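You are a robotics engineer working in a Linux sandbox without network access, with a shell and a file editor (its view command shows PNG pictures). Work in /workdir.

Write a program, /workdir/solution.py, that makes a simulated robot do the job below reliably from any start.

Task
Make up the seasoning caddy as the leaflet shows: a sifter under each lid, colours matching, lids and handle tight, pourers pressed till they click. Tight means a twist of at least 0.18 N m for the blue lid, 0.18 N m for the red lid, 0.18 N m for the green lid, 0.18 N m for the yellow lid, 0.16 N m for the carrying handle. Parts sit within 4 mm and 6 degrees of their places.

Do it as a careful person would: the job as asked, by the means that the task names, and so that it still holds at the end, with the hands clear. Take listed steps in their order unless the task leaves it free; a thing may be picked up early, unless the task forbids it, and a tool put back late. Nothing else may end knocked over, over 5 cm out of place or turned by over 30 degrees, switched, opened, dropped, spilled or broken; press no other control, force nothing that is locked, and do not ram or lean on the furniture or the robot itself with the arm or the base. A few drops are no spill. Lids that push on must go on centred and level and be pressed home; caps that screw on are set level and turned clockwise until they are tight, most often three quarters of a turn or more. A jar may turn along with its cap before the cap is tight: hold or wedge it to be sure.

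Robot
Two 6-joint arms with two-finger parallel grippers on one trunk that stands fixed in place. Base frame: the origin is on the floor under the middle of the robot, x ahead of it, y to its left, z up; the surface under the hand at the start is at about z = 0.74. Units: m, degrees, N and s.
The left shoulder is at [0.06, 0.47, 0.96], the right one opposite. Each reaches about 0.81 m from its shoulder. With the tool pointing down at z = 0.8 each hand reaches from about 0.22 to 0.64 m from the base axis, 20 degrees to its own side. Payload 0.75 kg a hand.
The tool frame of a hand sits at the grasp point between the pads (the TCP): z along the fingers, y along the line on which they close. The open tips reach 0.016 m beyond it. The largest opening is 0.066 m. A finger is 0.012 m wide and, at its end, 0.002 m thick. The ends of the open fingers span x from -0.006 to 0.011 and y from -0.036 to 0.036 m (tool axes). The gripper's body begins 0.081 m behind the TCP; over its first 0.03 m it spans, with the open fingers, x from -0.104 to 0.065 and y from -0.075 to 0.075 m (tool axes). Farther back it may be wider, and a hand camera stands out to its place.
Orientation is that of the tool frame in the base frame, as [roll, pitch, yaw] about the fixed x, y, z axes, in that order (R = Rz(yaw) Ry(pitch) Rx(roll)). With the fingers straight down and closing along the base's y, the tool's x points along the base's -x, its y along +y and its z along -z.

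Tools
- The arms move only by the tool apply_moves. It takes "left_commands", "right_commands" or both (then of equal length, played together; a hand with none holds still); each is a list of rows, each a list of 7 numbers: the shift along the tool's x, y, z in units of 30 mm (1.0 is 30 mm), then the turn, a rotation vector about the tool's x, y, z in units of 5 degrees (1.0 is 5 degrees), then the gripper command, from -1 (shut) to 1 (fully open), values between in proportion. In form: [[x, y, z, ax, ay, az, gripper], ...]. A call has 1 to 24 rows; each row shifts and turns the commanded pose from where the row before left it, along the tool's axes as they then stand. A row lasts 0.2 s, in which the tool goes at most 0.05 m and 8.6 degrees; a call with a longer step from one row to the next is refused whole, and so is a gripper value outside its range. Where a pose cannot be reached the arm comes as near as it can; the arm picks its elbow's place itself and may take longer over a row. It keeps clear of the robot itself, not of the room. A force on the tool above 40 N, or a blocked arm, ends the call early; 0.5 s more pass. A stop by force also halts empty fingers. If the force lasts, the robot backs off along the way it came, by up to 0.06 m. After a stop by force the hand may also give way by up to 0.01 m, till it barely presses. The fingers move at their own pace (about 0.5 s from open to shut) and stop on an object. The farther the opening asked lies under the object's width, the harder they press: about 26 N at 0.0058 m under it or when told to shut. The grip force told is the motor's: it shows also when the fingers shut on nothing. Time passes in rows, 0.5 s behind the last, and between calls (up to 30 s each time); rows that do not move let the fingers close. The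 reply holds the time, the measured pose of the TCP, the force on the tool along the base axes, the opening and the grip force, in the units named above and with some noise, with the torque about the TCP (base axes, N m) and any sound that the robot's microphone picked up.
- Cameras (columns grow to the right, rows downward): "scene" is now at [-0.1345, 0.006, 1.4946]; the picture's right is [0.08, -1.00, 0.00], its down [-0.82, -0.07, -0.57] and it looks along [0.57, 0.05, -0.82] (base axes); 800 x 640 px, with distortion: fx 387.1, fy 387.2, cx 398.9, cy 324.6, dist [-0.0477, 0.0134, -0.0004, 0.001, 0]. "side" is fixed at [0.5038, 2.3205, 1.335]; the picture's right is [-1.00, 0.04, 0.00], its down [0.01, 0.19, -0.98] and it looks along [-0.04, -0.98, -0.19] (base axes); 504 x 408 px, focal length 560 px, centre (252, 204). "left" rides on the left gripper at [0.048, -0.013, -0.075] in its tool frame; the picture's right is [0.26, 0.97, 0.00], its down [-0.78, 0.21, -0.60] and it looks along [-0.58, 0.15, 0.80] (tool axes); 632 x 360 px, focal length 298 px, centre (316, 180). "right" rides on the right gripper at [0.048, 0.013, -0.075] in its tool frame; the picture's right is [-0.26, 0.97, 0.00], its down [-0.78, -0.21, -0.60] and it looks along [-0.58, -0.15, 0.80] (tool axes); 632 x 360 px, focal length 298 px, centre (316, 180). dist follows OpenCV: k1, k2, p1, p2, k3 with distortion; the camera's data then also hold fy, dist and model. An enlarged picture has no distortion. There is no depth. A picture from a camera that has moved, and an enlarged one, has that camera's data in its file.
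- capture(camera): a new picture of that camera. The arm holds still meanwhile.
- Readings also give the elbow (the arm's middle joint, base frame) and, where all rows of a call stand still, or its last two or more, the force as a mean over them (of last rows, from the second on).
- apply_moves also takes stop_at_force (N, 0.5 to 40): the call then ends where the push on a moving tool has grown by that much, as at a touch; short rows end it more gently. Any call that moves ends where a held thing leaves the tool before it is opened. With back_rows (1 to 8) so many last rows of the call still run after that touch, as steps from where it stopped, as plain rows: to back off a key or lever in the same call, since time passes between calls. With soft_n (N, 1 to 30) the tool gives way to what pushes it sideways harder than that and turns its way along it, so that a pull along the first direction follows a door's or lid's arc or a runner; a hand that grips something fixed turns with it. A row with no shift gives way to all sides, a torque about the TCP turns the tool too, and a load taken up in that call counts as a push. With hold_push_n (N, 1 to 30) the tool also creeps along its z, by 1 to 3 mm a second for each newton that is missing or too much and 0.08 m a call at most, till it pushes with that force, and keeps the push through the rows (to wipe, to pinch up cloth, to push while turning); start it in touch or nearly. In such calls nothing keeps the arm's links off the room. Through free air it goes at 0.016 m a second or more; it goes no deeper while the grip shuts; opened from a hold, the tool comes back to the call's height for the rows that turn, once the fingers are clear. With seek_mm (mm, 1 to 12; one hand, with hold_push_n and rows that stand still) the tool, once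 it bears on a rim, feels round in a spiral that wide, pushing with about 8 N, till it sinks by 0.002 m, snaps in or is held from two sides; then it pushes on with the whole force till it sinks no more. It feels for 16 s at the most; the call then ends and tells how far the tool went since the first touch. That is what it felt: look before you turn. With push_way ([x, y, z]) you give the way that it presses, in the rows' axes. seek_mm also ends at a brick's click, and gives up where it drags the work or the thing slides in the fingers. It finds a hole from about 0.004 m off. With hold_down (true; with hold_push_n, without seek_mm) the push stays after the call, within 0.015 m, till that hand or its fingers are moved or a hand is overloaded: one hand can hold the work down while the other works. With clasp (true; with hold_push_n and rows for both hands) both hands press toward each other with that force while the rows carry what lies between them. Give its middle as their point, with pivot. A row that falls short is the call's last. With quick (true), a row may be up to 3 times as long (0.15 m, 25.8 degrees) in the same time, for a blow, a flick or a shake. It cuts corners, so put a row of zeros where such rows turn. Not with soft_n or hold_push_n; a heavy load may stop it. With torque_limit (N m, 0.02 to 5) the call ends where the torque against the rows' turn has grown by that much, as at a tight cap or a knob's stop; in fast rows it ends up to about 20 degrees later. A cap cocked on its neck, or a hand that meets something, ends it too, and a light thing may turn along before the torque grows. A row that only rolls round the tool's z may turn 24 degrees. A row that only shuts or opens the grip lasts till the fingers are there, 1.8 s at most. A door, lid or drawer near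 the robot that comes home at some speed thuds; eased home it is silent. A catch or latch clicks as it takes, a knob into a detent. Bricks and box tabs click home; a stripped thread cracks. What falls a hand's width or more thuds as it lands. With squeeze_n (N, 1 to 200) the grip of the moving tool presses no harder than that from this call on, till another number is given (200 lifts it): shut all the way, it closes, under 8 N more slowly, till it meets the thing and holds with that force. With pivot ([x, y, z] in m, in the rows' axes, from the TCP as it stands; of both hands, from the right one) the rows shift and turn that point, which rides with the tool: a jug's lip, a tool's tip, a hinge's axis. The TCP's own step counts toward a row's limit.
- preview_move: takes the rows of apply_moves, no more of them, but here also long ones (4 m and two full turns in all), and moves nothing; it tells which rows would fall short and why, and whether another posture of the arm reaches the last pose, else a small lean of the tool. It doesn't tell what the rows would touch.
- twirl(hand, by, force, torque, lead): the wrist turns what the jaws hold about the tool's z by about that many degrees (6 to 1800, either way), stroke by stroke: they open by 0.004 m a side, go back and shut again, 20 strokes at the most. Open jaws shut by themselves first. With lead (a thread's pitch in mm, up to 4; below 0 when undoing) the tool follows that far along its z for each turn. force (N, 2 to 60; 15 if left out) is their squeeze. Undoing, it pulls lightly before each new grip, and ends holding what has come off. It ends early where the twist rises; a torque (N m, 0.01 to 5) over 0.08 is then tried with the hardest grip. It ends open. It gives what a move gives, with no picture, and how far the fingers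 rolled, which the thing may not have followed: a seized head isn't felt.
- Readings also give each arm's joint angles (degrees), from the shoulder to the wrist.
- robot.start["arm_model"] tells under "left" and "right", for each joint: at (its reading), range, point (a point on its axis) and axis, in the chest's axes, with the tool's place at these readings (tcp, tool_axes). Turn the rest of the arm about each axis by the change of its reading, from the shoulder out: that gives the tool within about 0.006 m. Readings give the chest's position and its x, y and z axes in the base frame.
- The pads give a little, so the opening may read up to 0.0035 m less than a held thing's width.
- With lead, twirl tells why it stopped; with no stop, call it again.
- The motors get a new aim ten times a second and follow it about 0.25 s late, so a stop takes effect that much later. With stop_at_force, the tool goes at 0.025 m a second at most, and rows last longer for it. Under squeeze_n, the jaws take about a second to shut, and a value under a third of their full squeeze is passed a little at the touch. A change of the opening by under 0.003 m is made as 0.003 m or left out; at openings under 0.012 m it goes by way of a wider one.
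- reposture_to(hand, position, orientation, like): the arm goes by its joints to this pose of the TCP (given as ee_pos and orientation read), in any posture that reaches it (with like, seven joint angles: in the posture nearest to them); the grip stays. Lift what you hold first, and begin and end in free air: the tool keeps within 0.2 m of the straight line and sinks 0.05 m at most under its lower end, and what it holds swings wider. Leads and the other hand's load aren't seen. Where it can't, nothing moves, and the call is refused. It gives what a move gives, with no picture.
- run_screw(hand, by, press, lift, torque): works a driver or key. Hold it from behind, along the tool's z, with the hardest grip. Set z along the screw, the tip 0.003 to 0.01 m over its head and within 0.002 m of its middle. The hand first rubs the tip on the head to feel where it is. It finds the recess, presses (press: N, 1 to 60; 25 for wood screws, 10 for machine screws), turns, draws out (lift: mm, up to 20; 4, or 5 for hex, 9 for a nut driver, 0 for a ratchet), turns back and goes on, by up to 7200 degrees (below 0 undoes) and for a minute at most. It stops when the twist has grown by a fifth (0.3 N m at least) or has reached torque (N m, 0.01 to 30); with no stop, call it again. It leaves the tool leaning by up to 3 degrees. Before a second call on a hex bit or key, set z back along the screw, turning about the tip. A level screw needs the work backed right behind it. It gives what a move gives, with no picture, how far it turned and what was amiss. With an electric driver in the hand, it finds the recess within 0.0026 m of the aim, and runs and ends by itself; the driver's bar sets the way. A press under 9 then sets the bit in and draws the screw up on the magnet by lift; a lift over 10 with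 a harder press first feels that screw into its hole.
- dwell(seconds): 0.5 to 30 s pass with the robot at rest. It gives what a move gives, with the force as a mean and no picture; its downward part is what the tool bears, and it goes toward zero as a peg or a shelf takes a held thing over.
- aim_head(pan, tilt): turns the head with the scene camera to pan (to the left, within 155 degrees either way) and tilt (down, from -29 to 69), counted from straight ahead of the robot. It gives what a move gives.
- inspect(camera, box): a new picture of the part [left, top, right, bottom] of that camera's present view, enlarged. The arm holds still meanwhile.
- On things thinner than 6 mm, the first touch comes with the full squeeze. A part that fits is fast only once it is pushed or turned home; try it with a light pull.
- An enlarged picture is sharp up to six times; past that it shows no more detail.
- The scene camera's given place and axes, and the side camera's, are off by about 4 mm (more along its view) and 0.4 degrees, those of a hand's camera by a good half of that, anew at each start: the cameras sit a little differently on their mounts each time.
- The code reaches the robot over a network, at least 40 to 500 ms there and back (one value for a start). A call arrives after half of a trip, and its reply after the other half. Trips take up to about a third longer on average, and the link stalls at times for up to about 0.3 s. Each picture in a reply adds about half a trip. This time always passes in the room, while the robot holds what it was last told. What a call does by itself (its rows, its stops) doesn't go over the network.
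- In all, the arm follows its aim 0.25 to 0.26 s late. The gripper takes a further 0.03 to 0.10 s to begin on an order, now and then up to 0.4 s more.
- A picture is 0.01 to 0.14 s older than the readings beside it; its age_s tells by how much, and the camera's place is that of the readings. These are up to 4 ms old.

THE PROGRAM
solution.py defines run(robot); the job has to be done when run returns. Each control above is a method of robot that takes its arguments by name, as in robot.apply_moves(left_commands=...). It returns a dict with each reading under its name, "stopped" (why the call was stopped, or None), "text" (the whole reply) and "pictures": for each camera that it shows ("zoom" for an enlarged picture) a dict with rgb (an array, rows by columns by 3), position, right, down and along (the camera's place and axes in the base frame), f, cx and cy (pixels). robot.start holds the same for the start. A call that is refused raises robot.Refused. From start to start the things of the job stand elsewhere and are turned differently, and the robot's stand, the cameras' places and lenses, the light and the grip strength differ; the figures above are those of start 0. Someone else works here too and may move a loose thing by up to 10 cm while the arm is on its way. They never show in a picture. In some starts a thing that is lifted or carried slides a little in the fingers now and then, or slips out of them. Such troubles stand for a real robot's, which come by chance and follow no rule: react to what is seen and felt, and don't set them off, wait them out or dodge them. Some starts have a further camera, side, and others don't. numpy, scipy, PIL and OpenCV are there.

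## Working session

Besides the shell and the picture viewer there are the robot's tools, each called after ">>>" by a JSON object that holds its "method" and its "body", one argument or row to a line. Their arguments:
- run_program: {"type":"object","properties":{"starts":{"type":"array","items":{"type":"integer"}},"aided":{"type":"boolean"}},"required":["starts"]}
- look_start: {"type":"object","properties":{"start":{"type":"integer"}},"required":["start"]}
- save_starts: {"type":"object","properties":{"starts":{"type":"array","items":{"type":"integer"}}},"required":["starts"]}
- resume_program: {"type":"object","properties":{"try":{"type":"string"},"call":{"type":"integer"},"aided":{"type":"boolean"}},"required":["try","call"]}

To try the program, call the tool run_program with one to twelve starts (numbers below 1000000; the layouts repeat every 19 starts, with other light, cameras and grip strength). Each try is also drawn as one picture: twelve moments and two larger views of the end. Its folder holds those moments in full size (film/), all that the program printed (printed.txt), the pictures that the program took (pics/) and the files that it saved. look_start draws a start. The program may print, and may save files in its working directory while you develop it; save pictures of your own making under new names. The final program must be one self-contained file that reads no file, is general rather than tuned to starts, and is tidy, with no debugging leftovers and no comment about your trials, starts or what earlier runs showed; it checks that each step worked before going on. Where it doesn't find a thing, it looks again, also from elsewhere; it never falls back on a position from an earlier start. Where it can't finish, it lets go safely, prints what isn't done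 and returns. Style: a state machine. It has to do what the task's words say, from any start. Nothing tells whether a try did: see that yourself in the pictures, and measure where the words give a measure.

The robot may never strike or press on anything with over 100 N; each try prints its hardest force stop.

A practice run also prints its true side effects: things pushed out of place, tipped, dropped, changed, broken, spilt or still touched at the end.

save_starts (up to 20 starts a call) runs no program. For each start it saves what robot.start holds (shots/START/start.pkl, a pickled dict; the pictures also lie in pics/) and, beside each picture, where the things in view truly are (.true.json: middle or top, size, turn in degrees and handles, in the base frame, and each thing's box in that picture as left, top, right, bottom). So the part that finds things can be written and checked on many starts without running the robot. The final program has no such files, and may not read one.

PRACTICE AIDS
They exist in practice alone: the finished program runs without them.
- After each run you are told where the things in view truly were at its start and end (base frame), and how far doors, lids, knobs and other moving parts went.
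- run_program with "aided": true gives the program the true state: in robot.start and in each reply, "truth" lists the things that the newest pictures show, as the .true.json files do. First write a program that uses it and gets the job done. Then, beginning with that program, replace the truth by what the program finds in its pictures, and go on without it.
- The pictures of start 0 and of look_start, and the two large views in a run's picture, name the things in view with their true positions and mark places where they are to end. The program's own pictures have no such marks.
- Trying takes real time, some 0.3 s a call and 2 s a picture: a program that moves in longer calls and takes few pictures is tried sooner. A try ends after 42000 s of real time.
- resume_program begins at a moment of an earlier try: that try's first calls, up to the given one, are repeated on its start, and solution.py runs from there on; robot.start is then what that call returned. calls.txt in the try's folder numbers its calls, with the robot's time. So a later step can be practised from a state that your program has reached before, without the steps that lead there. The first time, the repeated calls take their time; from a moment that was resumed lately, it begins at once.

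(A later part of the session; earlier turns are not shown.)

```bash
cd /workdir && cat src/50_hand* src/55_world*
```

```text
# ---------------------------------------------------------------- hands

def box(xs, ys, zs, step=0.012):
    """Points that fill the faces of a box."""
    axes = [np.linspace(a, b, int(np.ceil((b - a) / step)) + 1) for a, b in (xs, ys, zs)]
    points = np.array(list(itertools.product(*axes)))
    return points[np.any((points == points.min(0)) | (points == points.max(0)), 1)]


TIP = 0.016
FINGER_X = 0.0025
# A finger's sections from its tip up: height over the tip, half its width, and where its two faces lie.
FINGER = np.array([[0.0, 0.0052, 0.0, 0.002], [0.052, 0.0215, 0.0045, 0.019], [0.063, 0.031, 0.0055, 0.023],
                   [0.095, 0.024, 0.008, 0.023]])
BODY = np.vstack([box((-0.024, 0.024), (-0.076, 0.076), (-0.104, -0.077)),
                  box((-0.035, 0.03), (-0.032, 0.032), (-0.23, -0.104)),
                  box((-0.037, 0.027), (-0.024, 0.024), (-0.014, 0.014)) @ rot_y(-27 * DEG) + [-0.072, 0, -0.126],
                  box((0.024, 0.066), (-0.026, 0.026), (-0.097, -0.071))])
# How far the parts that sit less firmly in the fingers are apt to slide along and across their axes, and to turn.
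SLIDES = {"pourer": (0.004, 0.003, 4 * DEG), "handle": (0.004, 0.003, 4 * DEG), "lid": (0.004, 0.0012, 10 * DEG)}


def finger_points(opening, side):
    """Points on the edges and faces of one finger, in the tool frame."""
    heights = np.r_[np.arange(0, 0.03, 0.003), np.arange(0.03, FINGER[-1, 0], 0.008)]
    half, *faces = (np.interp(heights, FINGER[:, 0], FINGER[:, k]) for k in (1, 2, 3))
    return np.vstack([np.stack([FINGER_X + x * half, side * (opening / 2 + face), TIP - heights], 1)
                      for x in (-1, 0, 1) for face in faces])


@functools.cache
def fingers(opening):
    return np.vstack([finger_points(opening, 1), finger_points(opening, -1)])


class Hand(Arm):
    """An arm with its camera."""

    def __init__(self, robot, name):
        super().__init__(robot, name)
        self.gain = None
        self.sightings = []
        self.held = self.grasp = None
        self.mishaps = []
        self.picture_offset = self.pose_in(robot.start["pictures"][name])[0] - chain(self.q)[0]
        self.rest = self.solve(np.array([0.22, -0.66 * self.side, 1.05]), hand_axes(-50 * DEG * self.side))

    def body(self, q):
        """Points on the gripper's body and under the forearm, at these joint readings."""
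        p, R = self.pose(q)
        joints = self.shoulder + chain(q)[2]
        return np.vstack([p + BODY @ R.T, np.linspace(joints[2], p - TOOL * R[:, 2], 20) - 0.05 * UP])

    def points(self, q, opening):
        """Points on the whole hand and on what it holds."""
        p, R = self.pose(q)
        load = self.held.rings(0.012).reshape(-1, 3) if self.held else np.zeros((0, 3))
        return np.vstack([self.body(q), p + np.vstack([fingers(opening), load]) @ R.T])

    # -- camera

    def pose_in(self, picture):
        """The tool's pose from the shoulder, as the motors told it when the picture was taken."""
        view = View(picture)
        R = view.R @ self.lens_axes.T
        return view.p - R @ self.lens - self.shoulder, R

    def look(self):
        picture = self.robot.capture(camera=self.name)["pictures"][self.name]
        p, R = self.pose_in(picture)
        q = inverse(p - self.picture_offset, R, self.q)
        self.q = self.q if q is None else q
        if self.gain is None:
            self.gain = ROOM_GREY / np.percentile(picture["rgb"].reshape(-1, 3), 60, axis=0)
        view = View(picture, self.camera(), self.gain)
        self.hide_fingers(view)
        return view

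    def hide_fingers(self, view):
        p, R = self.pose()
        for side in (1, -1):
            points = finger_points(self.width + 0.002, side)
            view.hide(p + points[points[:, 2] > -0.03] @ R.T, 2)
            view.hide(p + points[(points[:, 2] < -0.02) & (points[:, 2] > -0.06)] @ R.T, 2)

    def hide_in(self, view):
        p, R = self.pose()
        self.hide_fingers(view)
        view.hide(p + BODY[BODY[:, 2] > -0.15] @ R.T, 4)

    def frames(self, q, point):
        """Whether a point lies well inside the camera's picture at these joint readings."""
        place, axes = self.camera(q)
        ray = (point - place) @ axes
        return bool(np.all(np.abs(ray[:2]) < ray[2] * np.array([0.8, 0.45])))

    def sighting_poses(self, caddy, count):
        """Joint readings from which the camera sees the caddy, as unlike one another as can be."""
        random = np.random.default_rng(0)
        corners = caddy.place(np.array([[x, y, 0] for x in (-0.11, 0.11) for y in (-0.05, 0.05)]))
        lens, axes = self.mount()
        body = BODY[::7]
        toward = bearing(caddy.p - self.shoulder)
        options = []
        for _ in range(6000):
            way, tilt, roll = random.uniform([-1.5, -10 * DEG, -1.6], [1.5, 35 * DEG, 1.6])
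            R = hand_axes(toward + way, tilt) @ rot_z(roll)
            sight = unit((R @ axes) @ [*random.uniform([-0.35, -0.25], [0.35, 0.1]), 1])
            p = caddy.p - random.uniform(0.24, 0.42) * sight - R @ lens
            points = p + body @ R.T
            if p[2] < 0.92 or p[2] > 1.08 or p[0] < 0.25 or points[:, 0].max() > caddy.p[0] + 0.08:
                continue
            q = self.solve(p, R, margin=8 * DEG)
            if q is not None and abs(q[3]) < 60 * DEG:
                def rays(c):
                    place, turn = self.camera(q, c)
                    return (unit(corners - place) @ turn).ravel()
                c = self.calibration
                options.append((q, np.stack([rays(c + step) - rays(c) for step in np.diag(CALIBRATION_SPREAD)], 1)))
                if len(options) == 120:
                    break
        info, chosen = 1e-6 * np.eye(len(CALIBRATION_SPREAD)), []
        for _ in range(min(count, len(options))):
            q, J = options.pop(int(np.argmax([np.linalg.slogdet(info + J.T @ J)[1] for _, J in options])))
            info += J.T @ J
            chosen.append(q)
        tour = [self.q]
        while chosen:
            tour.append(chosen.pop(int(np.argmin([np.abs(q - tour[-1]).max() for q in chosen]))))
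        return tour[1:]

    def sight(self, caddy):
        """Adds a view of the caddy, whose place is known, to the calibration. False if it is not made out."""
        view = self.look()
        for _ in range(1 if self.sightings else 2):
            seen, _ = search_caddy(view, caddy.p, 0.08, caddy.yaw + np.arange(-12, 13, 2) * DEG)
            if not self.sightings:
                self.gain = BAMBOO / seen.colour(view)
                view.rgb = view.raw * np.float32(self.gain)
        view = view.moved(np.r_[0, 0, caddy.yaw - seen.yaw, caddy.p - seen.p], seen.p)
        view, edges, share = register(view, caddy)
        if share < 0.6 or len(edges[0]) < 120:
            return False
        self.sightings.append((self.q, view, edges))
        self.refit()
        return True

    def calibrate(self, caddy):
        """Looks at the caddy, whose place is known, from several poses, and goes back to rest."""
        self.sightings = []
        for q in self.sighting_poses(caddy, 8):
            self.swing(q)
            self.sight(caddy)
        self.swing(self.rest)
        if len(self.sightings) < 6 or self.refit() > 0.6:
            raise Trouble(f"the {self.name} hand's views of the caddy do not agree")
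        self.gain = BAMBOO / np.median([caddy.colour(view) for _, view, _ in self.sightings], 0)
        self.sightings = []

    def refit(self):
        """Fits the calibration to all sightings. Returns the scatter that is left, in pixels."""
        def residual(c):
            data = []
            for q, view, edges in self.sightings:
                view.p, view.R = self.camera(q, c)
                data.append(misfit(view, *edges))
            return np.concatenate(data), 3 * c / CALIBRATION_SPREAD
        self.calibration = gauss_newton(residual, self.calibration, 3)[0]
        return residual(self.calibration)[0].std()

    # -- moves

    def run(self, qs, **options):
        """Follows these joint readings to their end."""
        if qs is None:
            raise Trouble(f"the {self.name} hand cannot reach")
        stopped = qs and self.follow(qs, **options)
        if stopped:
            raise Trouble(f"the {self.name} hand was stopped: {stopped}")

    def move(self, p, R=None, step=0.03, **options):
        qs = self.line(p, R, step)
        self.run(qs and [self.sparing_waist(q, self.working_point(self.pose(q))) for q in qs], **options)

    def settle(self, p, R):
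        """Moves to a pose near by, and again while the joints come to rest too far from it."""
        for slack in (1.0, 1.2, 1.5, 2.0, 2.0):
            self.move(p, R, step=0.012)
            off = self.working_point(self.pose()) - self.working_point((p, R))
            if norm(off[:2]) < 0.0008 * slack and abs(off[2]) < 0.0015 * slack:
                break

    def working_point(self, pose):
        return self.carried(pose).p if self.held else pose[0]

    def parked(self):
        return np.abs(self.q - self.rest).max() < 5 * DEG

    def rise(self, height):
        """Goes straight up by this height, or as much of it as the arm reaches."""
        for share in (1.0, 0.75, 0.5, 0.25):
            qs = self.line(self.pose()[0] + share * height * UP)
            if qs:
                return self.run(qs)

    def ease(self):
        """Stops pushing and twisting, where it stands."""
        self.follow([self.q], free=False)

    def close_on(self, width, **options):
        """Shuts the fingers, and checks that they have met something of this width."""
        self.grip(0.0, **options)
        if not width - 0.0045 < self.width < width + 0.002:
            raise Trouble(f"the {self.name} hand's fingers stopped at {1000 * self.width:.1f} mm, not {1000 * width:.1f}")

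    def release(self, opening):
        self.held = None
        self.grip(opening)

    def twist(self):
        """The clockwise torque that the wrist's roll puts on an upright axis, the joint's friction included."""
        axis = self.pose()[1][:, 2]
        return self.torque @ axis / axis[2]

    def stroke(self, run, cap, push, limit):
        """Goes back to the first of a run of stances, grips a cap, turns it through them and lets go.

        With a limit, it turns by some 20 degrees at a time, till the twist has twice been over that.
        Returns how often it was.
        """
        grasp = run[0].grasp
        qs = self.path([(grasp_point(cap, grasp, stance.R), stance.R) for stance in run], run[0].q)
        self.run(qs and qs[:np.argmin(norm(qs - self.q))][::-1])
        self.settle(*self.pose(qs[0]))
        self.close_on(width_at(cap, grasp.height))
        over = 0
        for rows in np.array_split(qs[1:], max(1, round(swept(run) / (20 * DEG))) if limit else 1):
            self.run(list(rows), force=-push * UP, free=False)
            over += bool(limit and self.twist() > limit)
            if over == 2:
                break
        self.ease()
        self.release(run[0].opening)
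        return over

    def withdraw(self):
        """Stops pushing, lets go of all but a part that it carries, and rises."""
        self.ease()
        if not self.held and self.opening < self.width + 0.002:
            self.grip(min(self.width + 0.012, OPEN))
        self.rise(0.05 if self.held else 0.08)

    # -- what it holds

    def take(self, part, grasp):
        """Closes the fingers on a part; they draw it to the middle between them."""
        self.close_on(width_at(part, grasp.height))
        held = part.into(*self.pose())
        self.held = held.posed(held.at(grasp.height) * [1, 0, 1], held.axis * [1, 0, 1], grasp.height)
        self.grasp = grasp

    def carried(self, pose=None):
        """The held part, where it is with the tool at this pose."""
        return self.held.out_of(*(pose or self.pose()))

    def has_load(self):
        return self.width > width_at(self.held, self.grasp.height) - 0.008

    def check_load(self):
        if not self.has_load():
            raise Trouble(f"the {self.held} has left the {self.name} hand")

    def see_load(self, view):
        """Finds out from a view how the held part now lies in the fingers. False if it has slid or turned in them."""
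        self.check_load()
        (p, R), last, height = self.pose(), self.carried(), self.grasp.height
        across = np.cross(last.axis, R[:, 1])
        spread = SLIDES.get(last.kind, (0.004, 0.0012, 2 * DEG))
        lean = R * [DEG, min(spread[2] - DEG, 3 * DEG), DEG]

        def toll(shifts, turn):
            """How much plainer the part must show for such a slide to be believed."""
            off = np.hypot(np.hypot(shifts @ last.axis / spread[0], shifts @ across / spread[1]), turn / spread[2])
            return 0.02 * off + 0.08 * np.clip(off - 0.4, 0, 0.6)

        def fitted(start):
            return fit_part([view], start, R * [0.0015, 0.0007, 0.0015], lean, (0.002, 0.001, 0.001))[0]

        shifts = level_grid((-0.018, -0.009), (0.0091, 0.0091), 0, 0.0015).reshape(-1, 3) @ [last.axis, across, 0 * UP]
        turns = np.arange(-30, 31, 3) * DEG
        poses = [last.turned(rot(turn * R[:, 1]), height) for turn in turns]
        scores = np.array([pose.contrast(view, shifts, 0.0012, 2) - toll(shifts, turn) for pose, turn in zip(poses, turns)])
        starts = [last]
        for _ in range(4):
            k, j = np.unravel_index(scores.argmax(), scores.shape)
            starts.append(poses[k].shifted(shifts[j]))
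            scores[np.ix_(np.abs(turns - turns[k]) < 4 * DEG, norm(shifts - shifts[j]) < 0.003)] = -1
        part = max(map(fitted, starts), key=lambda fit: fit.clarity(view) - toll(fit.at(height) - last.at(height),
                                                                                 angle_between(fit.axis, last.axis)))
        if part.kind == "handle":
            # Its long shaft may also sway toward one of the fingers.
            sways = {sway: part.turned(rot(sway * across), height) for sway in np.arange(-8, 8.1, 0.5) * DEG}
            part = fitted(sways[max(sways, key=lambda sway: sways[sway].plainness(view) - 0.3 * abs(sway))])
        if part.clarity(view) < FAINT:
            raise Trouble(f"the {self.held} is not made out in the {self.name} hand")
        self.held = part.into(p, R)
        return norm(part.at(height) - last.at(height)) < 0.004 and angle_between(part.axis, last.axis) < 4 * DEG

    def placing(self, foot, near, axis=UP):
        """The tool pose nearest to the axes `near` that puts the held part's foot there, along this axis."""
        R = between(near @ self.held.axis, axis) @ near
        return foot - R @ self.held.p, R


# ---------------------------------------------------------------- the table as last seen

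SPICES = ("blue", "red", "green", "yellow")
SAUCES = ("black", "orange")
# Each part with its site on the caddy, in the leaflet's order.
ASSEMBLY = ([(Part("jar", c), c) for c in SPICES] + [(Part("sifter", "white"), c) for c in SPICES]
            + [(Part("lid", c), c) for c in SPICES] + [(Part("cruet", c), c) for c in SAUCES]
            + [(Part("pourer", c), c) for c in SAUCES] + [(Part("holder", "steel"), "steel"), (Part("handle", "wood"), "stud")])
# The height of a part's foot over the wells' floors where it enters its seat, where it rests in it, and where it is home.
Seat = namedtuple("Seat", "entry rest home")
SEATS = {
    "jar": Seat(WELL_DEPTH, 0.0, 0.0),
    "cruet": Seat(WELL_DEPTH, 0.0, 0.0),
    "holder": Seat(WELL_DEPTH, 0.0, 0.0),
    "sifter": Seat(0.070, 0.064, 0.064),
    "lid": Seat(0.074, 0.060, 0.0536),
    "pourer": Seat(0.104, 0.0965, 0.0956),
    "handle": Seat(0.030, 0.020, 0.015),
}
SLEEVE = (0.097, 0.069)
# The plate that the arms stand on.
PLATE_FRONT, PLATE_TOP = 0.19, 0.836


def step_name(part, site):
    return f"sifter on the {site} jar" if part.kind == "sifter" else str(part)


class World:
    """What stands on the table: the boards, the loose parts, and the parts on the caddy."""

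    def __init__(self, caddy):
        self.caddy = caddy
        self.leaflet = self.edge = None
        self.trays = {}
        self.loose, self.doubtful = [], []
        self.fitted = {}

    @property
    def missing(self):
        """The parts whose place is not known."""
        wanted, found = (Counter((part.kind, part.colour) for part in parts)
                         for parts in ([part for part, _ in ASSEMBLY], self.parts()))
        return [Part(*key) for key in (wanted - found).elements()]

    def fit(self, part, site):
        self.fitted[part.kind, site] = part.into(self.caddy.p, self.caddy.R)

    def on_caddy(self, kind, site):
        return self.fitted[kind, site].out_of(self.caddy.p, self.caddy.R)

    def stack(self, site):
        """The parts at a site, from the lowest up."""
        return [self.on_caddy(kind, at) for kind, at in self.fitted if at == site]

    def align(self, site, point):
        """Notes that the parts at a site stand on the upright line through a point."""
        for part in self.stack(site):
            self.fit(part.posed(at_height(point, part.p[2])), site)

    def seat(self, part, site, height):
        """A part upright over its seat, with its foot at this height over the wells' floors."""
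        point, under = self.caddy.site(site, height), [other for other in self.stack(site) if other.kind != part.kind]
        return part.posed(at_height(under[0].p, point[2]) if under else point)

    def sleeve(self):
        return Part("sleeve", "steel", at_height(self.trays["right"].at(*SLEEVE), TRAY_FLOOR))

    def parts(self):
        return self.loose + [self.on_caddy(*key) for key in self.fitted]

    def before(self, part, eye):
        """The parts beside this one that lie nearer to an eye."""
        return [other for other in self.parts()
                if norm((other.middle - part.middle)[:2]) > 0.015 and norm(other.middle - eye) < norm(part.middle - eye)]

    def floor(self, points):
        """The points of the table, a tray or the caddy's top that lie straight under these."""
        points = np.array(points, float)
        points[..., 2] = TABLE
        for board, z in [*((tray, TRAY_FLOOR) for tray in self.trays.values()), (self.caddy, TOP)]:
            points[board.outside(points) < 0, 2] = z
        return points

    def floor_round(self, point, reach):
        return self.floor(level_grid(point[:2] - reach, point[:2] + reach, TABLE, 0.003).reshape(-1, 3))


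def disc(size):
    y, x = np.ogrid[-size:size + 1, -size:size + 1]
    return np.uint8(x * x + y * y <= size * size + 1)


class Relief:
    """The heights of all that stands on the table, on a grid; and the stances found among them so far."""

    CELL, LOW = 0.002, np.array([0.0, -0.9])
    GRID = level_grid(LOW, (1.0, 0.9), TABLE, CELL)

    def __init__(self, world, without=(), caddy=True):
        heights = np.where(self.GRID[..., 0] < PLATE_FRONT, PLATE_TOP, TABLE).astype(np.float32)
        self.trays = list(world.trays.values())
        for tray in self.trays:
            outside = tray.outside(self.GRID)
            heights[outside < 0] = Tray.LEVEL
            heights[outside < -RIM - 0.001] = TRAY_FLOOR
        behind, aside = np.moveaxis(world.leaflet.local(self.GRID)[..., :2], -1, 0)
        slope = np.minimum((behind + 0.006) / LEAFLET_SLOPE[0], Leaflet.LENGTH) * LEAFLET_SLOPE[2]
        heights = np.maximum(heights, np.float32(TABLE + slope * (np.abs(aside) < Leaflet.WIDTH / 2 + 0.005)))
        parts = [world.sleeve()] + [part for part in world.loose if part not in without]
        if caddy:
            heights[world.caddy.outside(self.GRID) < 0] = TOP
            parts += [world.on_caddy(*key) for key in world.fitted if key not in without]
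            parts.append(Part("stud", "steel", world.caddy.site("stud", WELL_DEPTH)))
        slices = [np.vstack(pair) for part in parts for pair in itertools.pairwise(part.rings(0.006, 24))]
        layer = np.zeros_like(heights)
        for points in sorted(slices, key=lambda points: points[:, 2].max()):
            hull = cv2.convexHull(np.int32(np.rint((points[:, 1::-1] - self.LOW[::-1]) / self.CELL)))
            cv2.fillConvexPoly(layer, hull, points[:, 2].max())
        self.grown = {0: np.maximum(heights, layer)}
        self.stances = {}

    def pare(self, point, depth):
        """Pares the things round a point by this depth, so that fingers may be planned to nudge them aside."""
        pared = cv2.erode(self.grown[0], disc(round(depth / self.CELL)))
        self.grown = {0: np.where(norm((self.GRID - point)[..., :2]) < 0.07, pared, self.grown[0])}
        self.stances = {}

    def cells(self, points):
        index = np.rint((points[..., :2] - self.LOW) / self.CELL).astype(int)
        return tuple(np.clip(index[..., k], 0, self.GRID.shape[k] - 1) for k in (0, 1))

    def under(self, points, margin):
        """The height of the tallest thing within a margin of each point, seen from above."""
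        size = round(margin / self.CELL)
        if size not in self.grown:
            self.grown[size] = cv2.dilate(self.grown[0], disc(size))
        return self.grown[size][self.cells(points)]

    def clears(self, points, margin, above=0.001):
        return bool(np.all(points[..., 2] > self.under(points, margin) + above))

    def past_rim(self, point, points):
        """How far the low ones among these points reach past the middle of a tray's rim, seen from a point."""
        low = points[points[:, 2] < Tray.LEVEL + 0.002]
        return max(np.max((tray.outside(low) + RIM / 2) * -np.sign(tray.outside(point)), initial=-1.0) for tray in self.trays)

    def bare_room(self, height):
        """For each cell, how far off the nearest thing higher than this is; below zero inside one."""
        bare = np.uint8(self.grown[0] <= height)
        return self.CELL * (cv2.distanceTransform(bare, cv2.DIST_L2, 5) - cv2.distanceTransform(1 - bare, cv2.DIST_L2, 5))
```

```bash
cd /workdir && cat src/60_plan* src/70_eye*
```

```text
# ---------------------------------------------------------------- planning

# How a part is gripped: at which heights along it, how far the fingertips reach past its axis there,
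# and at which angles in degrees between the fingers and that axis. The best choices come first.
Grip = namedtuple("Grip", "heights overlap angles")
GRIPS = {
    "jar": Grip((0.043,), 0.008, (20, 30, 40, 10, 0)),
    "cruet": Grip((0.062,), 0.008, (20, 30, 40, 10, 0)),
    "holder": Grip((0.045,), 0.008, (20, 30, 40, 10, 0)),
    "sifter": Grip((0.007,), 0.0035, (0, 10, 20, 30, 40, -20, -35)),
    "lid": Grip((0.014, 0.0175), 0.008, (0, 10, 20, 30, 40, -20, -35)),
    "pourer": Grip((0.016,), 0.005, (30, 45, 20, 55, 65, 75, 90, -45, -55, -65)),
    "handle": Grip((0.133,), 0.008, (-70, -60, -80, -90, -100, 0, 10)),
}
# Further grips that serve to move a part to another spot.
RELAY_GRIPS = GRIPS | {"handle": Grip((0.09, 0.11, 0.06, 0.035), 0.004, (90, 75, 105, 60, 120, -90, -75, -105, -60, -120))}
# A fallen part is gripped near its middle if there is room, at whatever angle lets the hand turn it up again.
ANY_ANGLE = (45, 30, 60, 15, -45, -30, -60, 75, 90, -75, 105, -105, 120, -120, 135, -135, 150, -150, 180)
FALLEN_GRIPS = {
    "jar": Grip((0.037, 0.022, 0.01), 0.006, ANY_ANGLE),
    "cruet": Grip((0.045, 0.064, 0.025), 0.006, ANY_ANGLE),
    "holder": Grip((0.033, 0.048, 0.015), 0.006, ANY_ANGLE),
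    "lid": Grip((0.012,), 0.006, ANY_ANGLE),
    "sifter": Grip((0.007, 0.003), 0.002, ANY_ANGLE),
}
JAR_HOLD = Grip((0.027, 0.024), 0.007, (50, 57, 64))
TURNS = {"lid": Grip((0.014,), 0.008, (0, 10, 20, 30)), "handle": Grip((0.134,), 0.008, (0, 10, 20))}
PRESS = Grip((0.022,), 0.0, (0, 10, 20, 30))
TIGHTEN = Grip((0.016, 0.018), 0.007, (20, 30, 40, 50))
# Walls beside the caddy's wells that the fingers can pinch: middle, direction and thickness.
Wall = namedtuple("Wall", "x y yaw width")
WALLS = [Wall(x, -0.038, 90 * DEG, 0.0236) for x in (0.0, -0.072, 0.072)] + [Wall(0.05, 0.0656, 0.0, 0.0188)]
# Where both hands reach all of the caddy: near the robot, lengthwise, its jars toward the right hand.
WORK_POSE, WORK_LEEWAY = np.array([0.38, 0.08, -8 * DEG]), np.array([0.025, 0.025, 6 * DEG])

# The bearings in which a part may be laid down.
YAWS = np.arange(0, 360, 60) * DEG

Grasp = namedtuple("Grasp", "height overlap angle")
Stance = namedtuple("Stance", "cost hand grasp p R q opening")


def grasps(grip):
    return [Grasp(height, grip.overlap, angle * DEG) for height in grip.heights for angle in grip.angles]


def grasp_point(part, grasp, R):
    """Where the TCP lies when the tool, with the axes R, grips the part so."""
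    return part.at(grasp.height) - R @ [FINGER_X, 0, TIP - grasp.overlap]


def clearance(part, stance):
    """How far a hand must rise from a stance for its fingertips to be well over the part."""
    return part.rings()[..., 2].max() + 0.018 - (stance.p + TIP * stance.R[:, 2])[2]


def grasp_axes(part, grasp, spin):
    frame = np.eye(3) if part.upright else rot_z(bearing(part.axis)) @ rot_y(np.pi / 2)
    return between(frame[:, 2], part.axis) @ frame @ hand_axes(spin, grasp.angle)


def strain(q):
    """What speaks against a posture: an arm near its stretch, and a wrist near its limits."""
    limits = np.r_[q[2] - 45 * DEG, q[4] - 22 * DEG, 112 * DEG - q[4], 70 * DEG - abs(q[3]), 140 * DEG - abs(q[5])]
    return np.maximum(-limits, 0) @ [0.15, 0.15, 0.1, 0.02, 0.02] / DEG


def crowding(relief, points, margins=(0.012, 0.008, 0.006, 0.004, 0.002), costs=(0, 0.3, 0.8, 2, 6)):
    """What speaks against having these points where they are; infinite if they touch something."""
    return next((cost for margin, cost in zip(margins, costs) if relief.clears(points, margin)), np.inf)


def finger_crowding(relief, point, points):
    """The crowding of fingers that grip at a point. Where there is no other way, they may brush a tray's rim."""
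    past = relief.past_rim(point, points)
    cost = crowding(relief, points) if past < 0 else np.inf
    if cost == np.inf and -0.006 < past < RIM / 2 and points[:, 2].min() > TRAY_FLOOR + 0.002:
        return 12 + 1000 * past + crowding(relief, np.maximum(points, (-1, -1, Tray.LEVEL + 0.002)))
    return cost


def stance_at(hand, relief, part, grasp, R, rise, near=WRIST_DOWN):
    """The stance in which a hand with the axes R grips a part and can rise straight up; None if it cannot."""
    p, R = hand.placing(part.p, R, part.axis) if hand.held else (grasp_point(part, grasp, R), R)
    q = hand.solve(p, R, near, 2 * DEG)
    top = None if q is None else hand.solve(p + rise * UP, R, q, 0.5 * DEG)
    if top is None:
        return None
    cost = strain(q) + crowding(relief, hand.body(q) - 0.005 * UP, (0.024, 0.016, 0.01), (0, 0.5, 2))
    cost += 3 * sum(alike(R, axes) for axes in hand.mishaps)
    width = width_at(part, grasp.height)
    best = (np.inf, None)
    for gap, penalty in ((0.016, 0), (0.011, 0.6), (0.007, 2)):
        if cost + penalty < best[0]:
            points = p + fingers(width + gap) @ R.T + 0.001 * UP
            best = min(best, (cost + penalty + finger_crowding(relief, part.at(grasp.height), points), width + gap),
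                       key=lambda option: option[0])
    return Stance(best[0], hand, grasp, p, R, q, best[1]) if best[1] else None


def stances(hand, relief, part, grasp, rise, step=10 * DEG):
    """The stances for a grasp all round a part, best first."""
    key, found = (hand, part, grasp, rise, step), []
    if key in relief.stances:
        return relief.stances[key]
    for spin in np.arange(0, 2 * np.pi, step):
        R = grasp_axes(part, grasp, spin)
        # Fingers that close level, or nearly, keep a lying part from rolling away.
        roll = abs(np.arcsin(R[2, 1]))
        stance = roll < 35 * DEG and (part.upright or R[2, 2] < 0) and stance_at(hand, relief, part, grasp, R, rise)
        if stance:
            found.append(stance._replace(cost=stance.cost + 4 * roll + 0.2 * abs(stance.q[5])))
    return relief.stances.setdefault(key, sorted(found, key=lambda stance: stance.cost))


def awkwardness(grip, grasp):
    """What speaks against a grasp wherever it is made: how far down it stands among the grip's choices."""
    return 0.4 * grip.angles.index(round(grasp.angle / DEG)) + 0.8 * grip.heights.index(grasp.height)


def plan_pick(hands, relief, part, grip):
    """Stances in which to take hold of a part, best first."""
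    found = [stance._replace(cost=stance.cost + awkwardness(grip, grasp))
             for hand in hands for grasp in grasps(grip) for stance in stances(hand, relief, part, grasp, 0.04)[:2]]
    return sorted(found, key=lambda stance: stance.cost)


def relay_grip(part):
    return (RELAY_GRIPS | FALLEN_GRIPS if part.fallen else RELAY_GRIPS)[part.kind]


def plan_transfer(hands, relief, part, target, grip):
    """The cost and the pair of stances that best pick a part up and set it down as target; or None."""
    best = (np.inf, None, None)
    for pick in plan_pick(hands, relief, part, grip):
        for place in stances(pick.hand, relief, target, pick.grasp, 0.035)[:4] if pick.cost < best[0] else []:
            cost = pick.cost + place.cost + 0.2 * norm(place.q - pick.q)
            best = min(best, (cost, pick, place), key=lambda option: option[0])
    return best if best[1] else None


def free_spots(world, relief, part, toward, axes=()):
    """The part set down on bare, flat places, those nearest to a point first; with these axes, or as it usually rests."""
    front = world.edge.p[0] + 0.05
    floor = world.floor(level_grid((front, -0.5), (0.6, 0.7), TABLE, 0.04).reshape(-1, 3))
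    floor = floor[floor[:, 2] < TOP]
    rooms = {z: relief.bare_room(z + 0.001) for z in (TABLE, TRAY_FLOOR)}
    for point in floor[np.argsort(norm(floor - at_height(toward, TABLE)))]:
        for spot in [part.laid(point, axis) for axis in axes] or resting_poses(Part(part.kind, part.colour), point, YAWS):
            core = np.linspace(spot.p, spot.at(spot.height), 8)
            if rooms[point[2]][relief.cells(core)].min() > part.radius + 0.018 and core[:, 0].min() > front - 0.001:
                yield spot


def plan_relay(world, hands, relief, part, target):
    """The cost and the stances of a transfer to a spot from which a hand can seat the part, and that spot; or None.

    A fallen part that cannot be stood up at once is first laid so that it can.
    If it is upside down, it may first have to be moved to where there is room for that.
    """
    grip = relay_grip(part)
    givers = [hand for hand in hands if plan_pick([hand], relief, part, grip)]
    stages = [((), None), (heading(YAWS), UP), ([-UP], heading(0))]
    for axes, then in stages[:1 + part.fallen + (part.axis[2] < -0.7)]:
        options = []
        for giver in givers:
            toward = np.array([0.38, (giver.shoulder[1] + target.p[1]) / 2])
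            for spot in itertools.islice(free_spots(world, relief, part, toward, axes), 30):
                first = plan_transfer([giver], relief, part, spot, grip)
                if then is None:
                    second = first and plan_transfer(hands, relief, spot, target, GRIPS[part.kind])
                else:
                    second = first and plan_transfer([giver], relief, spot, spot.laid(world.floor(spot.mark), then), grip)
                if second:
                    options.append((first[0] + second[0] + 3 * norm(spot.p - part.p), *first[1:], spot))
        if options:
            return min(options, key=lambda option: option[0])
    return None


def sweeps(hand, relief, part, grasp, step):
    """Runs of stances in which a hand turns an upright part clockwise, by a step from each to the next."""
    runs = []
    for spin in np.arange(0, -4 * np.pi, -step):
        last = runs[-1][-1].q if runs and runs[-1] else WRIST_DOWN
        stance = stance_at(hand, relief, part, grasp, grasp_axes(part, grasp, spin), 0.025, last)
        if stance and runs and (not runs[-1] or np.abs(stance.q - last).max() < 3 * step):
            runs[-1].append(stance)
        else:
            runs.append([])
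    return [run for run in runs if len(run) > 1]


def swept(run):
    """The angle through which a run of stances turns."""
    return sum(norm(rot_vector(b.R @ a.R.T)) for a, b in itertools.pairwise(run))


def plan_stroke(hands, relief, part):
    """The longest easy run of stances that turns a part clockwise; or None."""
    best = (0.0, None)
    for hand, grasp in itertools.product(hands, grasps(TURNS[part.kind])):
        for run in sweeps(hand, relief, part, grasp, 7.5 * DEG):
            worth = (len(run) - 1) / (4 + np.mean([stance.cost for stance in run]))
            best = max(best, (worth, run), key=lambda option: option[0])
    return best[1]


def gap_between(a, b, opening_a, opening_b):
    """The least distance between two hands in these stances."""
    first, second = (s.hand.points(s.q, opening) for s, opening in ((a, opening_a), (b, opening_b)))
    return cKDTree(first).query(second, distance_upper_bound=0.05)[0].min()


def plan_tightening(hands, relief, jar, lid):
    """A stance that holds a jar, a short run of stances in which the other hand turns its lid, and the cost."""
    best = (np.inf, None, None)
    width = 2 * jar.radius
    for holder, turner in itertools.permutations(hands):
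        holds = [stance for grasp in grasps(JAR_HOLD) for stance in stances(holder, relief, jar, grasp, 0.055, 4 * DEG)[:8]]
        runs = [run[k:k + 5] for grasp in grasps(TIGHTEN) if holds
                for run in sweeps(turner, relief, lid, grasp, 5 * DEG) for k in range(len(run) - 4)]
        runs = {(run[0].grasp, round(run[0].q[5], 3)): run for run in runs}.values()
        pairs = [(hold.cost + awkwardness(JAR_HOLD, hold.grasp) + awkwardness(TIGHTEN, run[0].grasp)
                  + np.mean([stance.cost for stance in run]), hold, run) for hold in holds for run in runs]
        for cost, hold, run in sorted(pairs, key=lambda pair: pair[0]):
            if cost >= best[0]:
                break
            if unit(hold.R[:2, 2]) @ unit(run[2].R[:2, 2]) < -0.7:
                gap = min(gap_between(hold, stance, width, stance.opening) for stance in run[::2])
                cost += 400 * max(0.015 - gap, 0) if gap > 0.0065 else np.inf
                best = min(best, (cost, hold, run), key=lambda option: option[0])
    return best if best[1] else None


def raised(hand, q, z):
    """Joint readings with the TCP lifted to this height, drawn toward the shoulder as far as that needs."""
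    p, R = hand.pose(q)
    outward = heading(q[0])
    options = (hand.solve(at_height(p, z) - back * outward, R, q) for back in np.arange(0, 0.2, 0.005))
    return q if z <= p[2] else next((found for found in options if found is not None), None)


def viewpoint(relief, stance, point, height):
    """Joint readings at least this high over a stance from which the camera sees a point well; or None."""
    hand, lean = stance.hand, rot_vector(between(-UP, stance.R[:, 2]))
    for less, z, share in itertools.product((0, 0.4, 0.8), height + np.arange(0, 0.12, 0.012), (1.0, 0.6, 0.0)):
        p, R = stance.p + z * UP, rot(-less * lean) @ stance.R
        # The point is to show midway between the fingers, and not beyond their tips.
        x, y, _ = (point - p) @ R
        shift = np.linalg.lstsq(R[:2, :2].T, [share * max(x + 0.008, 0), y], rcond=0.2)[0]
        q = hand.solve(p + np.r_[shift, 0], R, stance.q)
        if q is not None and hand.frames(q, point) and relief.clears(hand.points(q, OPEN), 0.008, 0.008):
            return q
    return None


def plan_lookouts(world, hand, aside):
    """Spots all over a hand's half of the table, each with joint readings from which its camera sees it aslant.

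    As far as the arm allows, the line of sight is turned by the angle aside from the way to the spot.
    """
    relief, (lens, axes) = Relief(world), hand.mount()
    for y, x in itertools.product(-hand.side * np.array([0.0, 0.2, 0.4, 0.6]), (0.32, 0.56)):
        spot = np.array([x, y + world.caddy.p[1] / 2, TABLE])
        for way, tilt in itertools.product(aside + np.array([0, -40, 40, -80, 80, -120, 120]) * DEG, (10 * DEG, 0)):
            R = hand_axes(bearing(spot - hand.shoulder) + way, tilt)
            q = hand.solve(spot - 0.34 * R @ axes @ unit([0, -0.15, 1]) - R @ lens, R, margin=5 * DEG)
            if q is not None and relief.clears(hand.points(q, OPEN), 0.03, 0.03):
                yield spot, q
                break


def plan_route(hand, relief, start, end, opening, others=None):
    """Joint readings to pass, up, across and down, that keep a hand and its load clear of things; or None."""
    tree = None if others is None else cKDTree(others)

    def gap(points):
        return np.inf if tree is None else tree.query(points, distance_upper_bound=0.05)[0].min()

    def passable(a, b, margin, above, tilt):
        count = int(max(norm(hand.pose(a)[0] - hand.pose(b)[0]) / 0.012, np.abs(a - b).max() / (5 * DEG))) + 2
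        for q in np.linspace(a, b, count)[1:-1]:
            points = hand.points(q, opening)
            if not relief.clears(points, margin, above) or gap(points) < least_gap:
                return False
            if hand.held and hand.held.kind in ("jar", "cruet", "holder") and not hand.held.fallen:
                if hand.carried(hand.pose(q)).axis[2] < np.cos(tilt):
                    return False
        return True

    least_gap = min(0.03, *(0.8 * gap(hand.points(q, opening)) for q in (start, end)))
    low, high = sorted(hand.pose(q)[0][2] for q in (start, end))
    # Where there is no other way, the hand may brush something as it rises, and an open vessel may tilt further.
    for (dip, tilt), z in itertools.product(((0, 14 * DEG), (0.05, 40 * DEG)), np.arange(low, max(high, 1.1), 0.025)):
        a, b = raised(hand, start, z), raised(hand, end, z)
        if a is not None and b is not None and passable(a, b, 0.016, 0.015, tilt):
            if passable(start, a, 0.002, -dip, tilt) and passable(b, end, 0.002, 0.0, tilt):
                return [start, a, b, end]
    return None


def work_cost(world, x, y, yaw):
    """What speaks against working on the caddy at these poses: distance from WORK_POSE, and overhang."""
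    off = np.stack([x - WORK_POSE[0], y - WORK_POSE[1], wrap(yaw - WORK_POSE[2])], -1) / WORK_LEEWAY
    front = x - np.abs(np.cos(yaw)) * Caddy.HALF[0] - np.abs(np.sin(yaw)) * Caddy.HALF[1]
    return np.sum(off * off, -1) + (np.maximum(world.edge.p[0] - front, 0) / 0.025) ** 4


def plan_slide(world):
    """Poses through which the caddy slides to where it is best worked on; None if it stands well enough."""
    here = world.caddy.state
    if work_cost(world, *here) < 1.5:
        return None
    steps = np.array([0.01, 0.01, 5 * DEG])
    counts = np.array([41, 41, 72])
    index = np.indices(counts).reshape(3, -1).T
    poses = here + (index - counts // 2) * steps
    rim = np.array([row[0] for row in rectangle_edges(Caddy.HALF, 0.015)] + list(box(*zip(-Caddy.HALF, Caddy.HALF), (0, 0), 1)))
    relief = Relief(world, caddy=False)
    bare = relief.bare_room(TABLE + 0.002)
    room = np.empty(len(poses))
    for k, yaw in enumerate(poses[:counts[2], 2]):
        room[k::counts[2]] = bare[relief.cells(poses[k::counts[2], None] + rim @ rot_z(yaw).T)].min(1)
    room = np.minimum(room, poses[:, 0] - world.edge.p[0] - 0.06)
    toll = 1 + 8 * np.exp(-np.maximum(room, -0.01) / 0.005)
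    start = np.ravel_multi_index(counts // 2, counts)
    usable = room >= min(0.003, room[start] - 0.002)
    links = []
    for move in itertools.product((-1, 0, 1), repeat=3):
        a = np.nonzero(usable)[0]
        to = index[a] + move
        b = np.ravel_multi_index(to.T, counts, mode=("clip", "clip", "wrap"))
        keep = usable[b] & (a != b)
        links.append(((toll[a] + toll[b])[keep] * norm(move * steps * [1, 1, 0.13]), a[keep], b[keep]))
    length, a, b = (np.concatenate(column) for column in zip(*links))
    way, before = csgraph.dijkstra(csr_matrix((length, (a, b)), (len(poses),) * 2), indices=start, return_predecessors=True)
    cost = work_cost(world, *poses.T) + 200 * np.maximum(0.02 - room, 0)
    goal = np.argmin(cost + 3 * way)
    if cost[start] < cost[goal] + 1.5:
        return None
    path = [goal]
    while path[-1] != start:
        path.append(before[path[-1]])
    path = poses[path[::-1]]
    path[:, 2] = np.unwrap(path[:, 2])
    path[1:-1] = (path[:-2] + path[1:-1] + path[2:]) / 3
    return [Caddy(*pose) for pose in path]


def pinch_pose(caddy, wall, flip, angle):
    R = hand_axes(caddy.yaw + wall.yaw + flip, angle)
    return caddy.at(wall.x, wall.y, -0.003) - R @ [FINGER_X, 0, TIP - 0.0055], R


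def plan_pinch(world, hands, path):
    """The hand and the pinch that take the caddy farthest along a path, and how many of its poses that is."""
    around, loaded = Relief(world, caddy=False), Relief(world)
    best = (0.0, None, None, 0)
    for hand, wall, flip, angle in itertools.product(hands, WALLS, (0, np.pi), np.array([0, 12, 24, 36]) * DEG):
        qs = []
        for caddy in path:
            p, R = pinch_pose(caddy, wall, flip, angle)
            q = hand.solve(p, R, qs[-1] if qs else WRIST_DOWN, 2 * DEG)
            if q is None or hand.solve(p + 0.04 * UP, R, q) is None or not around.clears(hand.body(q), 0.016, 0.008):
                break
            qs.append(q)
        if len(qs) > min(3, len(path) - 1) and loaded.clears(hand.points(qs[0], wall.width + 0.016) + 0.012 * UP, 0.004):
            worth = len(qs) / (4 + 50 * np.hypot(wall.x, wall.y) + 3 * angle + np.mean([strain(q) for q in qs]))
            best = max(best, (worth, hand, (wall, flip, angle), len(qs)), key=lambda option: option[0])
    return best[1:]


# ---------------------------------------------------------------- the scene camera

WORK_AREA = np.array([0.47, 0.07])
SIDES = {"left": 1, "right": -1}
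USUAL_SIDE = {"jar": "left", "cruet": "left", "pourer": "left", "holder": "left",
              "sifter": "right", "lid": "right", "handle": "right"}


def turned(kind, x, y, degrees):
    return [kind(x, y, angle * DEG) for angle in degrees]


def follow_caddy(world, view, covering=()):
    """Brings the caddy's pose up to date from a view, if that shows enough of it. False if it is not made out."""
    last, clear = world.caddy, view.without([*world.parts(), *covering])
    if last.in_sight(clear) < 50:
        return True
    world.caddy, share_here = fit_board(clear, last)
    if share_here > 0.65:
        return True
    world.caddy = search_caddy(view.without(covering), last.p, 0.13, last.yaw + np.arange(-60, 61, 2) * DEG)[0]
    moved, share = fit_board(view.without([*world.parts(), *covering]), world.caddy, (0.008, 0.006, 0.004, 0.002, 0.001))
    world.caddy = moved if share > 0.65 else last
    return share > 0.65 or share_here > 0.45


def follow_stack(world, view, site):
    """Brings the place of the parts at a site up to date, as far as a view shows one of them."""
    for k in range(len(world.stack(site))):
        part, *above = world.stack(site)[k:]
        clear = view.without([*above, *world.before(part, view.p)])
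        found = fit_part([clear], part, np.diag([0.001, 0.001, 0.0005]), np.zeros((3, 3)))[0]
        if found.match(clear) > 0.45:
            world.align(site, found.p)


def refind(world, view, part, reach, doubt=False):
    """A resting part as a view shows it, within reach of where it was; or None. In doubt, it may have fallen over."""
    view, floor = view.without(world.before(part, view.p)), world.floor_round(part.mark, 0.018)
    found = refine_resting(view, part, reach, np.arange(-3, 4) * (2 if part.kind == "handle" else 10) * DEG)
    if part.kind == "pourer" or part.fallen:
        # From one side their ways of resting look much alike, so each view judges that anew.
        found = likeliest(view, [found, find_resting(view, part, floor)])
    elif doubt:
        standing = Fallen(part.kind, part.colour, found.p, found.axis)
        fallen = find_resting(view, standing, floor) or standing
        if fallen.axis @ found.axis < np.cos(20 * DEG) and fallen.evidence(view) > max(standing.evidence(view) + 3, AMPLE):
            found = fallen
    return found if (found.shows_in(view) if found.fallen else found.plainness(view) > PLAIN) else None


def find_missing(world, view, parts, around, reach):
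    """Looks for these missing parts on the floor round a point, and notes those that the view shows."""
    view = view.without([*world.parts(), world.sleeve()])
    view.hide(world.leaflet.edges(view.p)[0][0], 3)
    floor = world.floor_round(around, reach)
    floor = floor[world.edge.local(floor)[:, 0] > -0.01]
    if not any(part.fallen for part in parts):
        view.hide(world.caddy.place(box(*zip(-Caddy.HALF, Caddy.HALF), (TABLE - TOP, 0), 1)), 2)
        floor = floor[world.caddy.outside(floor) > 0.005]
    for part in parts:
        for other in world.loose + world.doubtful:
            floor = floor[~other.holds(floor + 0.008 * UP, BULK[other.kind], 0.008)]
        fits = [find_resting(view, part, floor)]
        if part.kind == "handle":
            fits.append(fit_part([view], part.posed(world.sleeve().p), 0.003 * np.eye(3), np.diag([2, 2, 0]) * DEG,
                                 (0.005, 0.003, 0.002, 0.001))[0])
        found = likeliest(view, fits)
        if found and found.shows_in(view):
            found.hide_in(view)
            world.loose.append(found)


class Eye:
    """The scene camera, set right by its first view of the caddy."""

    def __init__(self, robot):
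        self.robot = robot
        self.wide = self.pose = self.gain = None

    def tile(self, xs, ys, zs=(TABLE, TABLE)):
        """An enlarged view of a box."""
        pixels = self.wide.project(box(xs, ys, zs, 1))
        frame = [*np.maximum(pixels.min(0), 0), *np.minimum(pixels.max(0), self.wide.size)]
        picture = self.robot.inspect(camera="scene", box=[float(v) for v in frame])["pictures"]["zoom"]
        return View(picture, self.pose, self.gain)

    def middle(self, y):
        return self.tile((0.2, 0.76), (y - 0.22, y + 0.22))

    def beside(self, y):
        return self.tile((0.25, 0.7), (y - 0.21, y + 0.21), (TABLE, TABLE + 0.06))

    def find_caddy(self):
        for pan in (8, -10, 26):
            self.robot.aim_head(pan=pan, tilt=50)
            picture = self.robot.capture(camera="scene")["pictures"]["scene"]
            self.pose, self.wide = None, View(picture, gain=ROOM_GREY / np.median(picture["rgb"].reshape(-1, 3), 0))
            caddy = search_caddy(self.wide, WORK_AREA, 0.25, np.arange(0, 360, 3) * DEG)[0]
            self.gain = BAMBOO / caddy.colour(self.wide)
            view = self.middle(caddy.p[1])
            caddy = fit_board(view, caddy, (0.008, 0.006, 0.004, 0.002))[0]
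            view, _, share = register(view, caddy)
            if share > 0.7:
                self.pose = view.p, view.R
                self.wide = View(picture, self.pose, self.gain)
                return caddy
        raise Trouble("the caddy is nowhere to be seen")

    def first_survey(self):
        """Finds the caddy, the trays, the leaflet and the table's edge."""
        world = World(self.find_caddy())
        for side, sign in SIDES.items():
            y = world.caddy.p[1] + 0.31 * sign
            view = self.beside(y)
            world.trays[side] = fit_board(view, search(view, turned(Tray, 0.48, y, range(-8, 9, 2)), 0.09, 0.005, 2)[0])[0]
        x, y = np.mean([tray.p[:2] for tray in world.trays.values()], 0)
        leaflet = search(self.wide, turned(Leaflet, x + 0.2, y, range(-12, 13, 2)), (0.12, 0.15), 0.007)[0]
        world.leaflet = fit_board(self.wide, leaflet, (0.008, 0.005))[0]
        world.edge = search(self.wide, turned(TableEdge, x - 0.22, y, np.arange(-3, 3.1, 0.5)), (0.06, 0), 0.003)[0]
        return world

    def areas(self, world, sides):
        """Views of the table on these sides of the caddy and in the middle, each with the point that it is aimed at."""
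        y = np.mean([tray.p[1] for tray in world.trays.values()])
        areas = {side: (self.beside(world.trays[side].p[1]), world.trays[side].p) for side in sides}
        areas["middle"] = self.middle(y), np.array([WORK_AREA[0], y])
        if not follow_caddy(world, areas["middle"][0]):
            raise Trouble("the caddy is not made out")
        for view, _ in areas.values():
            view.hide(world.edge.place(box((-0.2, 0), (-1, 1), (0, 0), 0.1)), 2)
        return areas

    def survey(self, world, sides):
        """Brings the caddy and the loose parts on these sides of it up to date."""
        areas = self.areas(world, sides)
        for part in sorted(world.loose, key=lambda part: part.p[0]):
            view, centre = min(areas.values(), key=lambda area: abs(area[1][1] - part.p[1]))
            if abs(centre[1] - part.p[1]) < 0.21:
                world.loose.remove(part)
                hidden = part.in_sight(view.without(world.before(part, view.p))) < 0.5 * part.in_sight(view)
                found = part if hidden else refind(world, view, part, 0.006)
                world.loose += [found] if found else []
        for usual in (True, False):
            for side, (view, centre) in areas.items():
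                parts = [part for part in world.missing if (USUAL_SIDE[part.kind] == side) == usual]
                find_missing(world, view, sorted(parts, key=lambda part: list(USUAL_SIDE).index(part.kind)), centre, 0.25)
```

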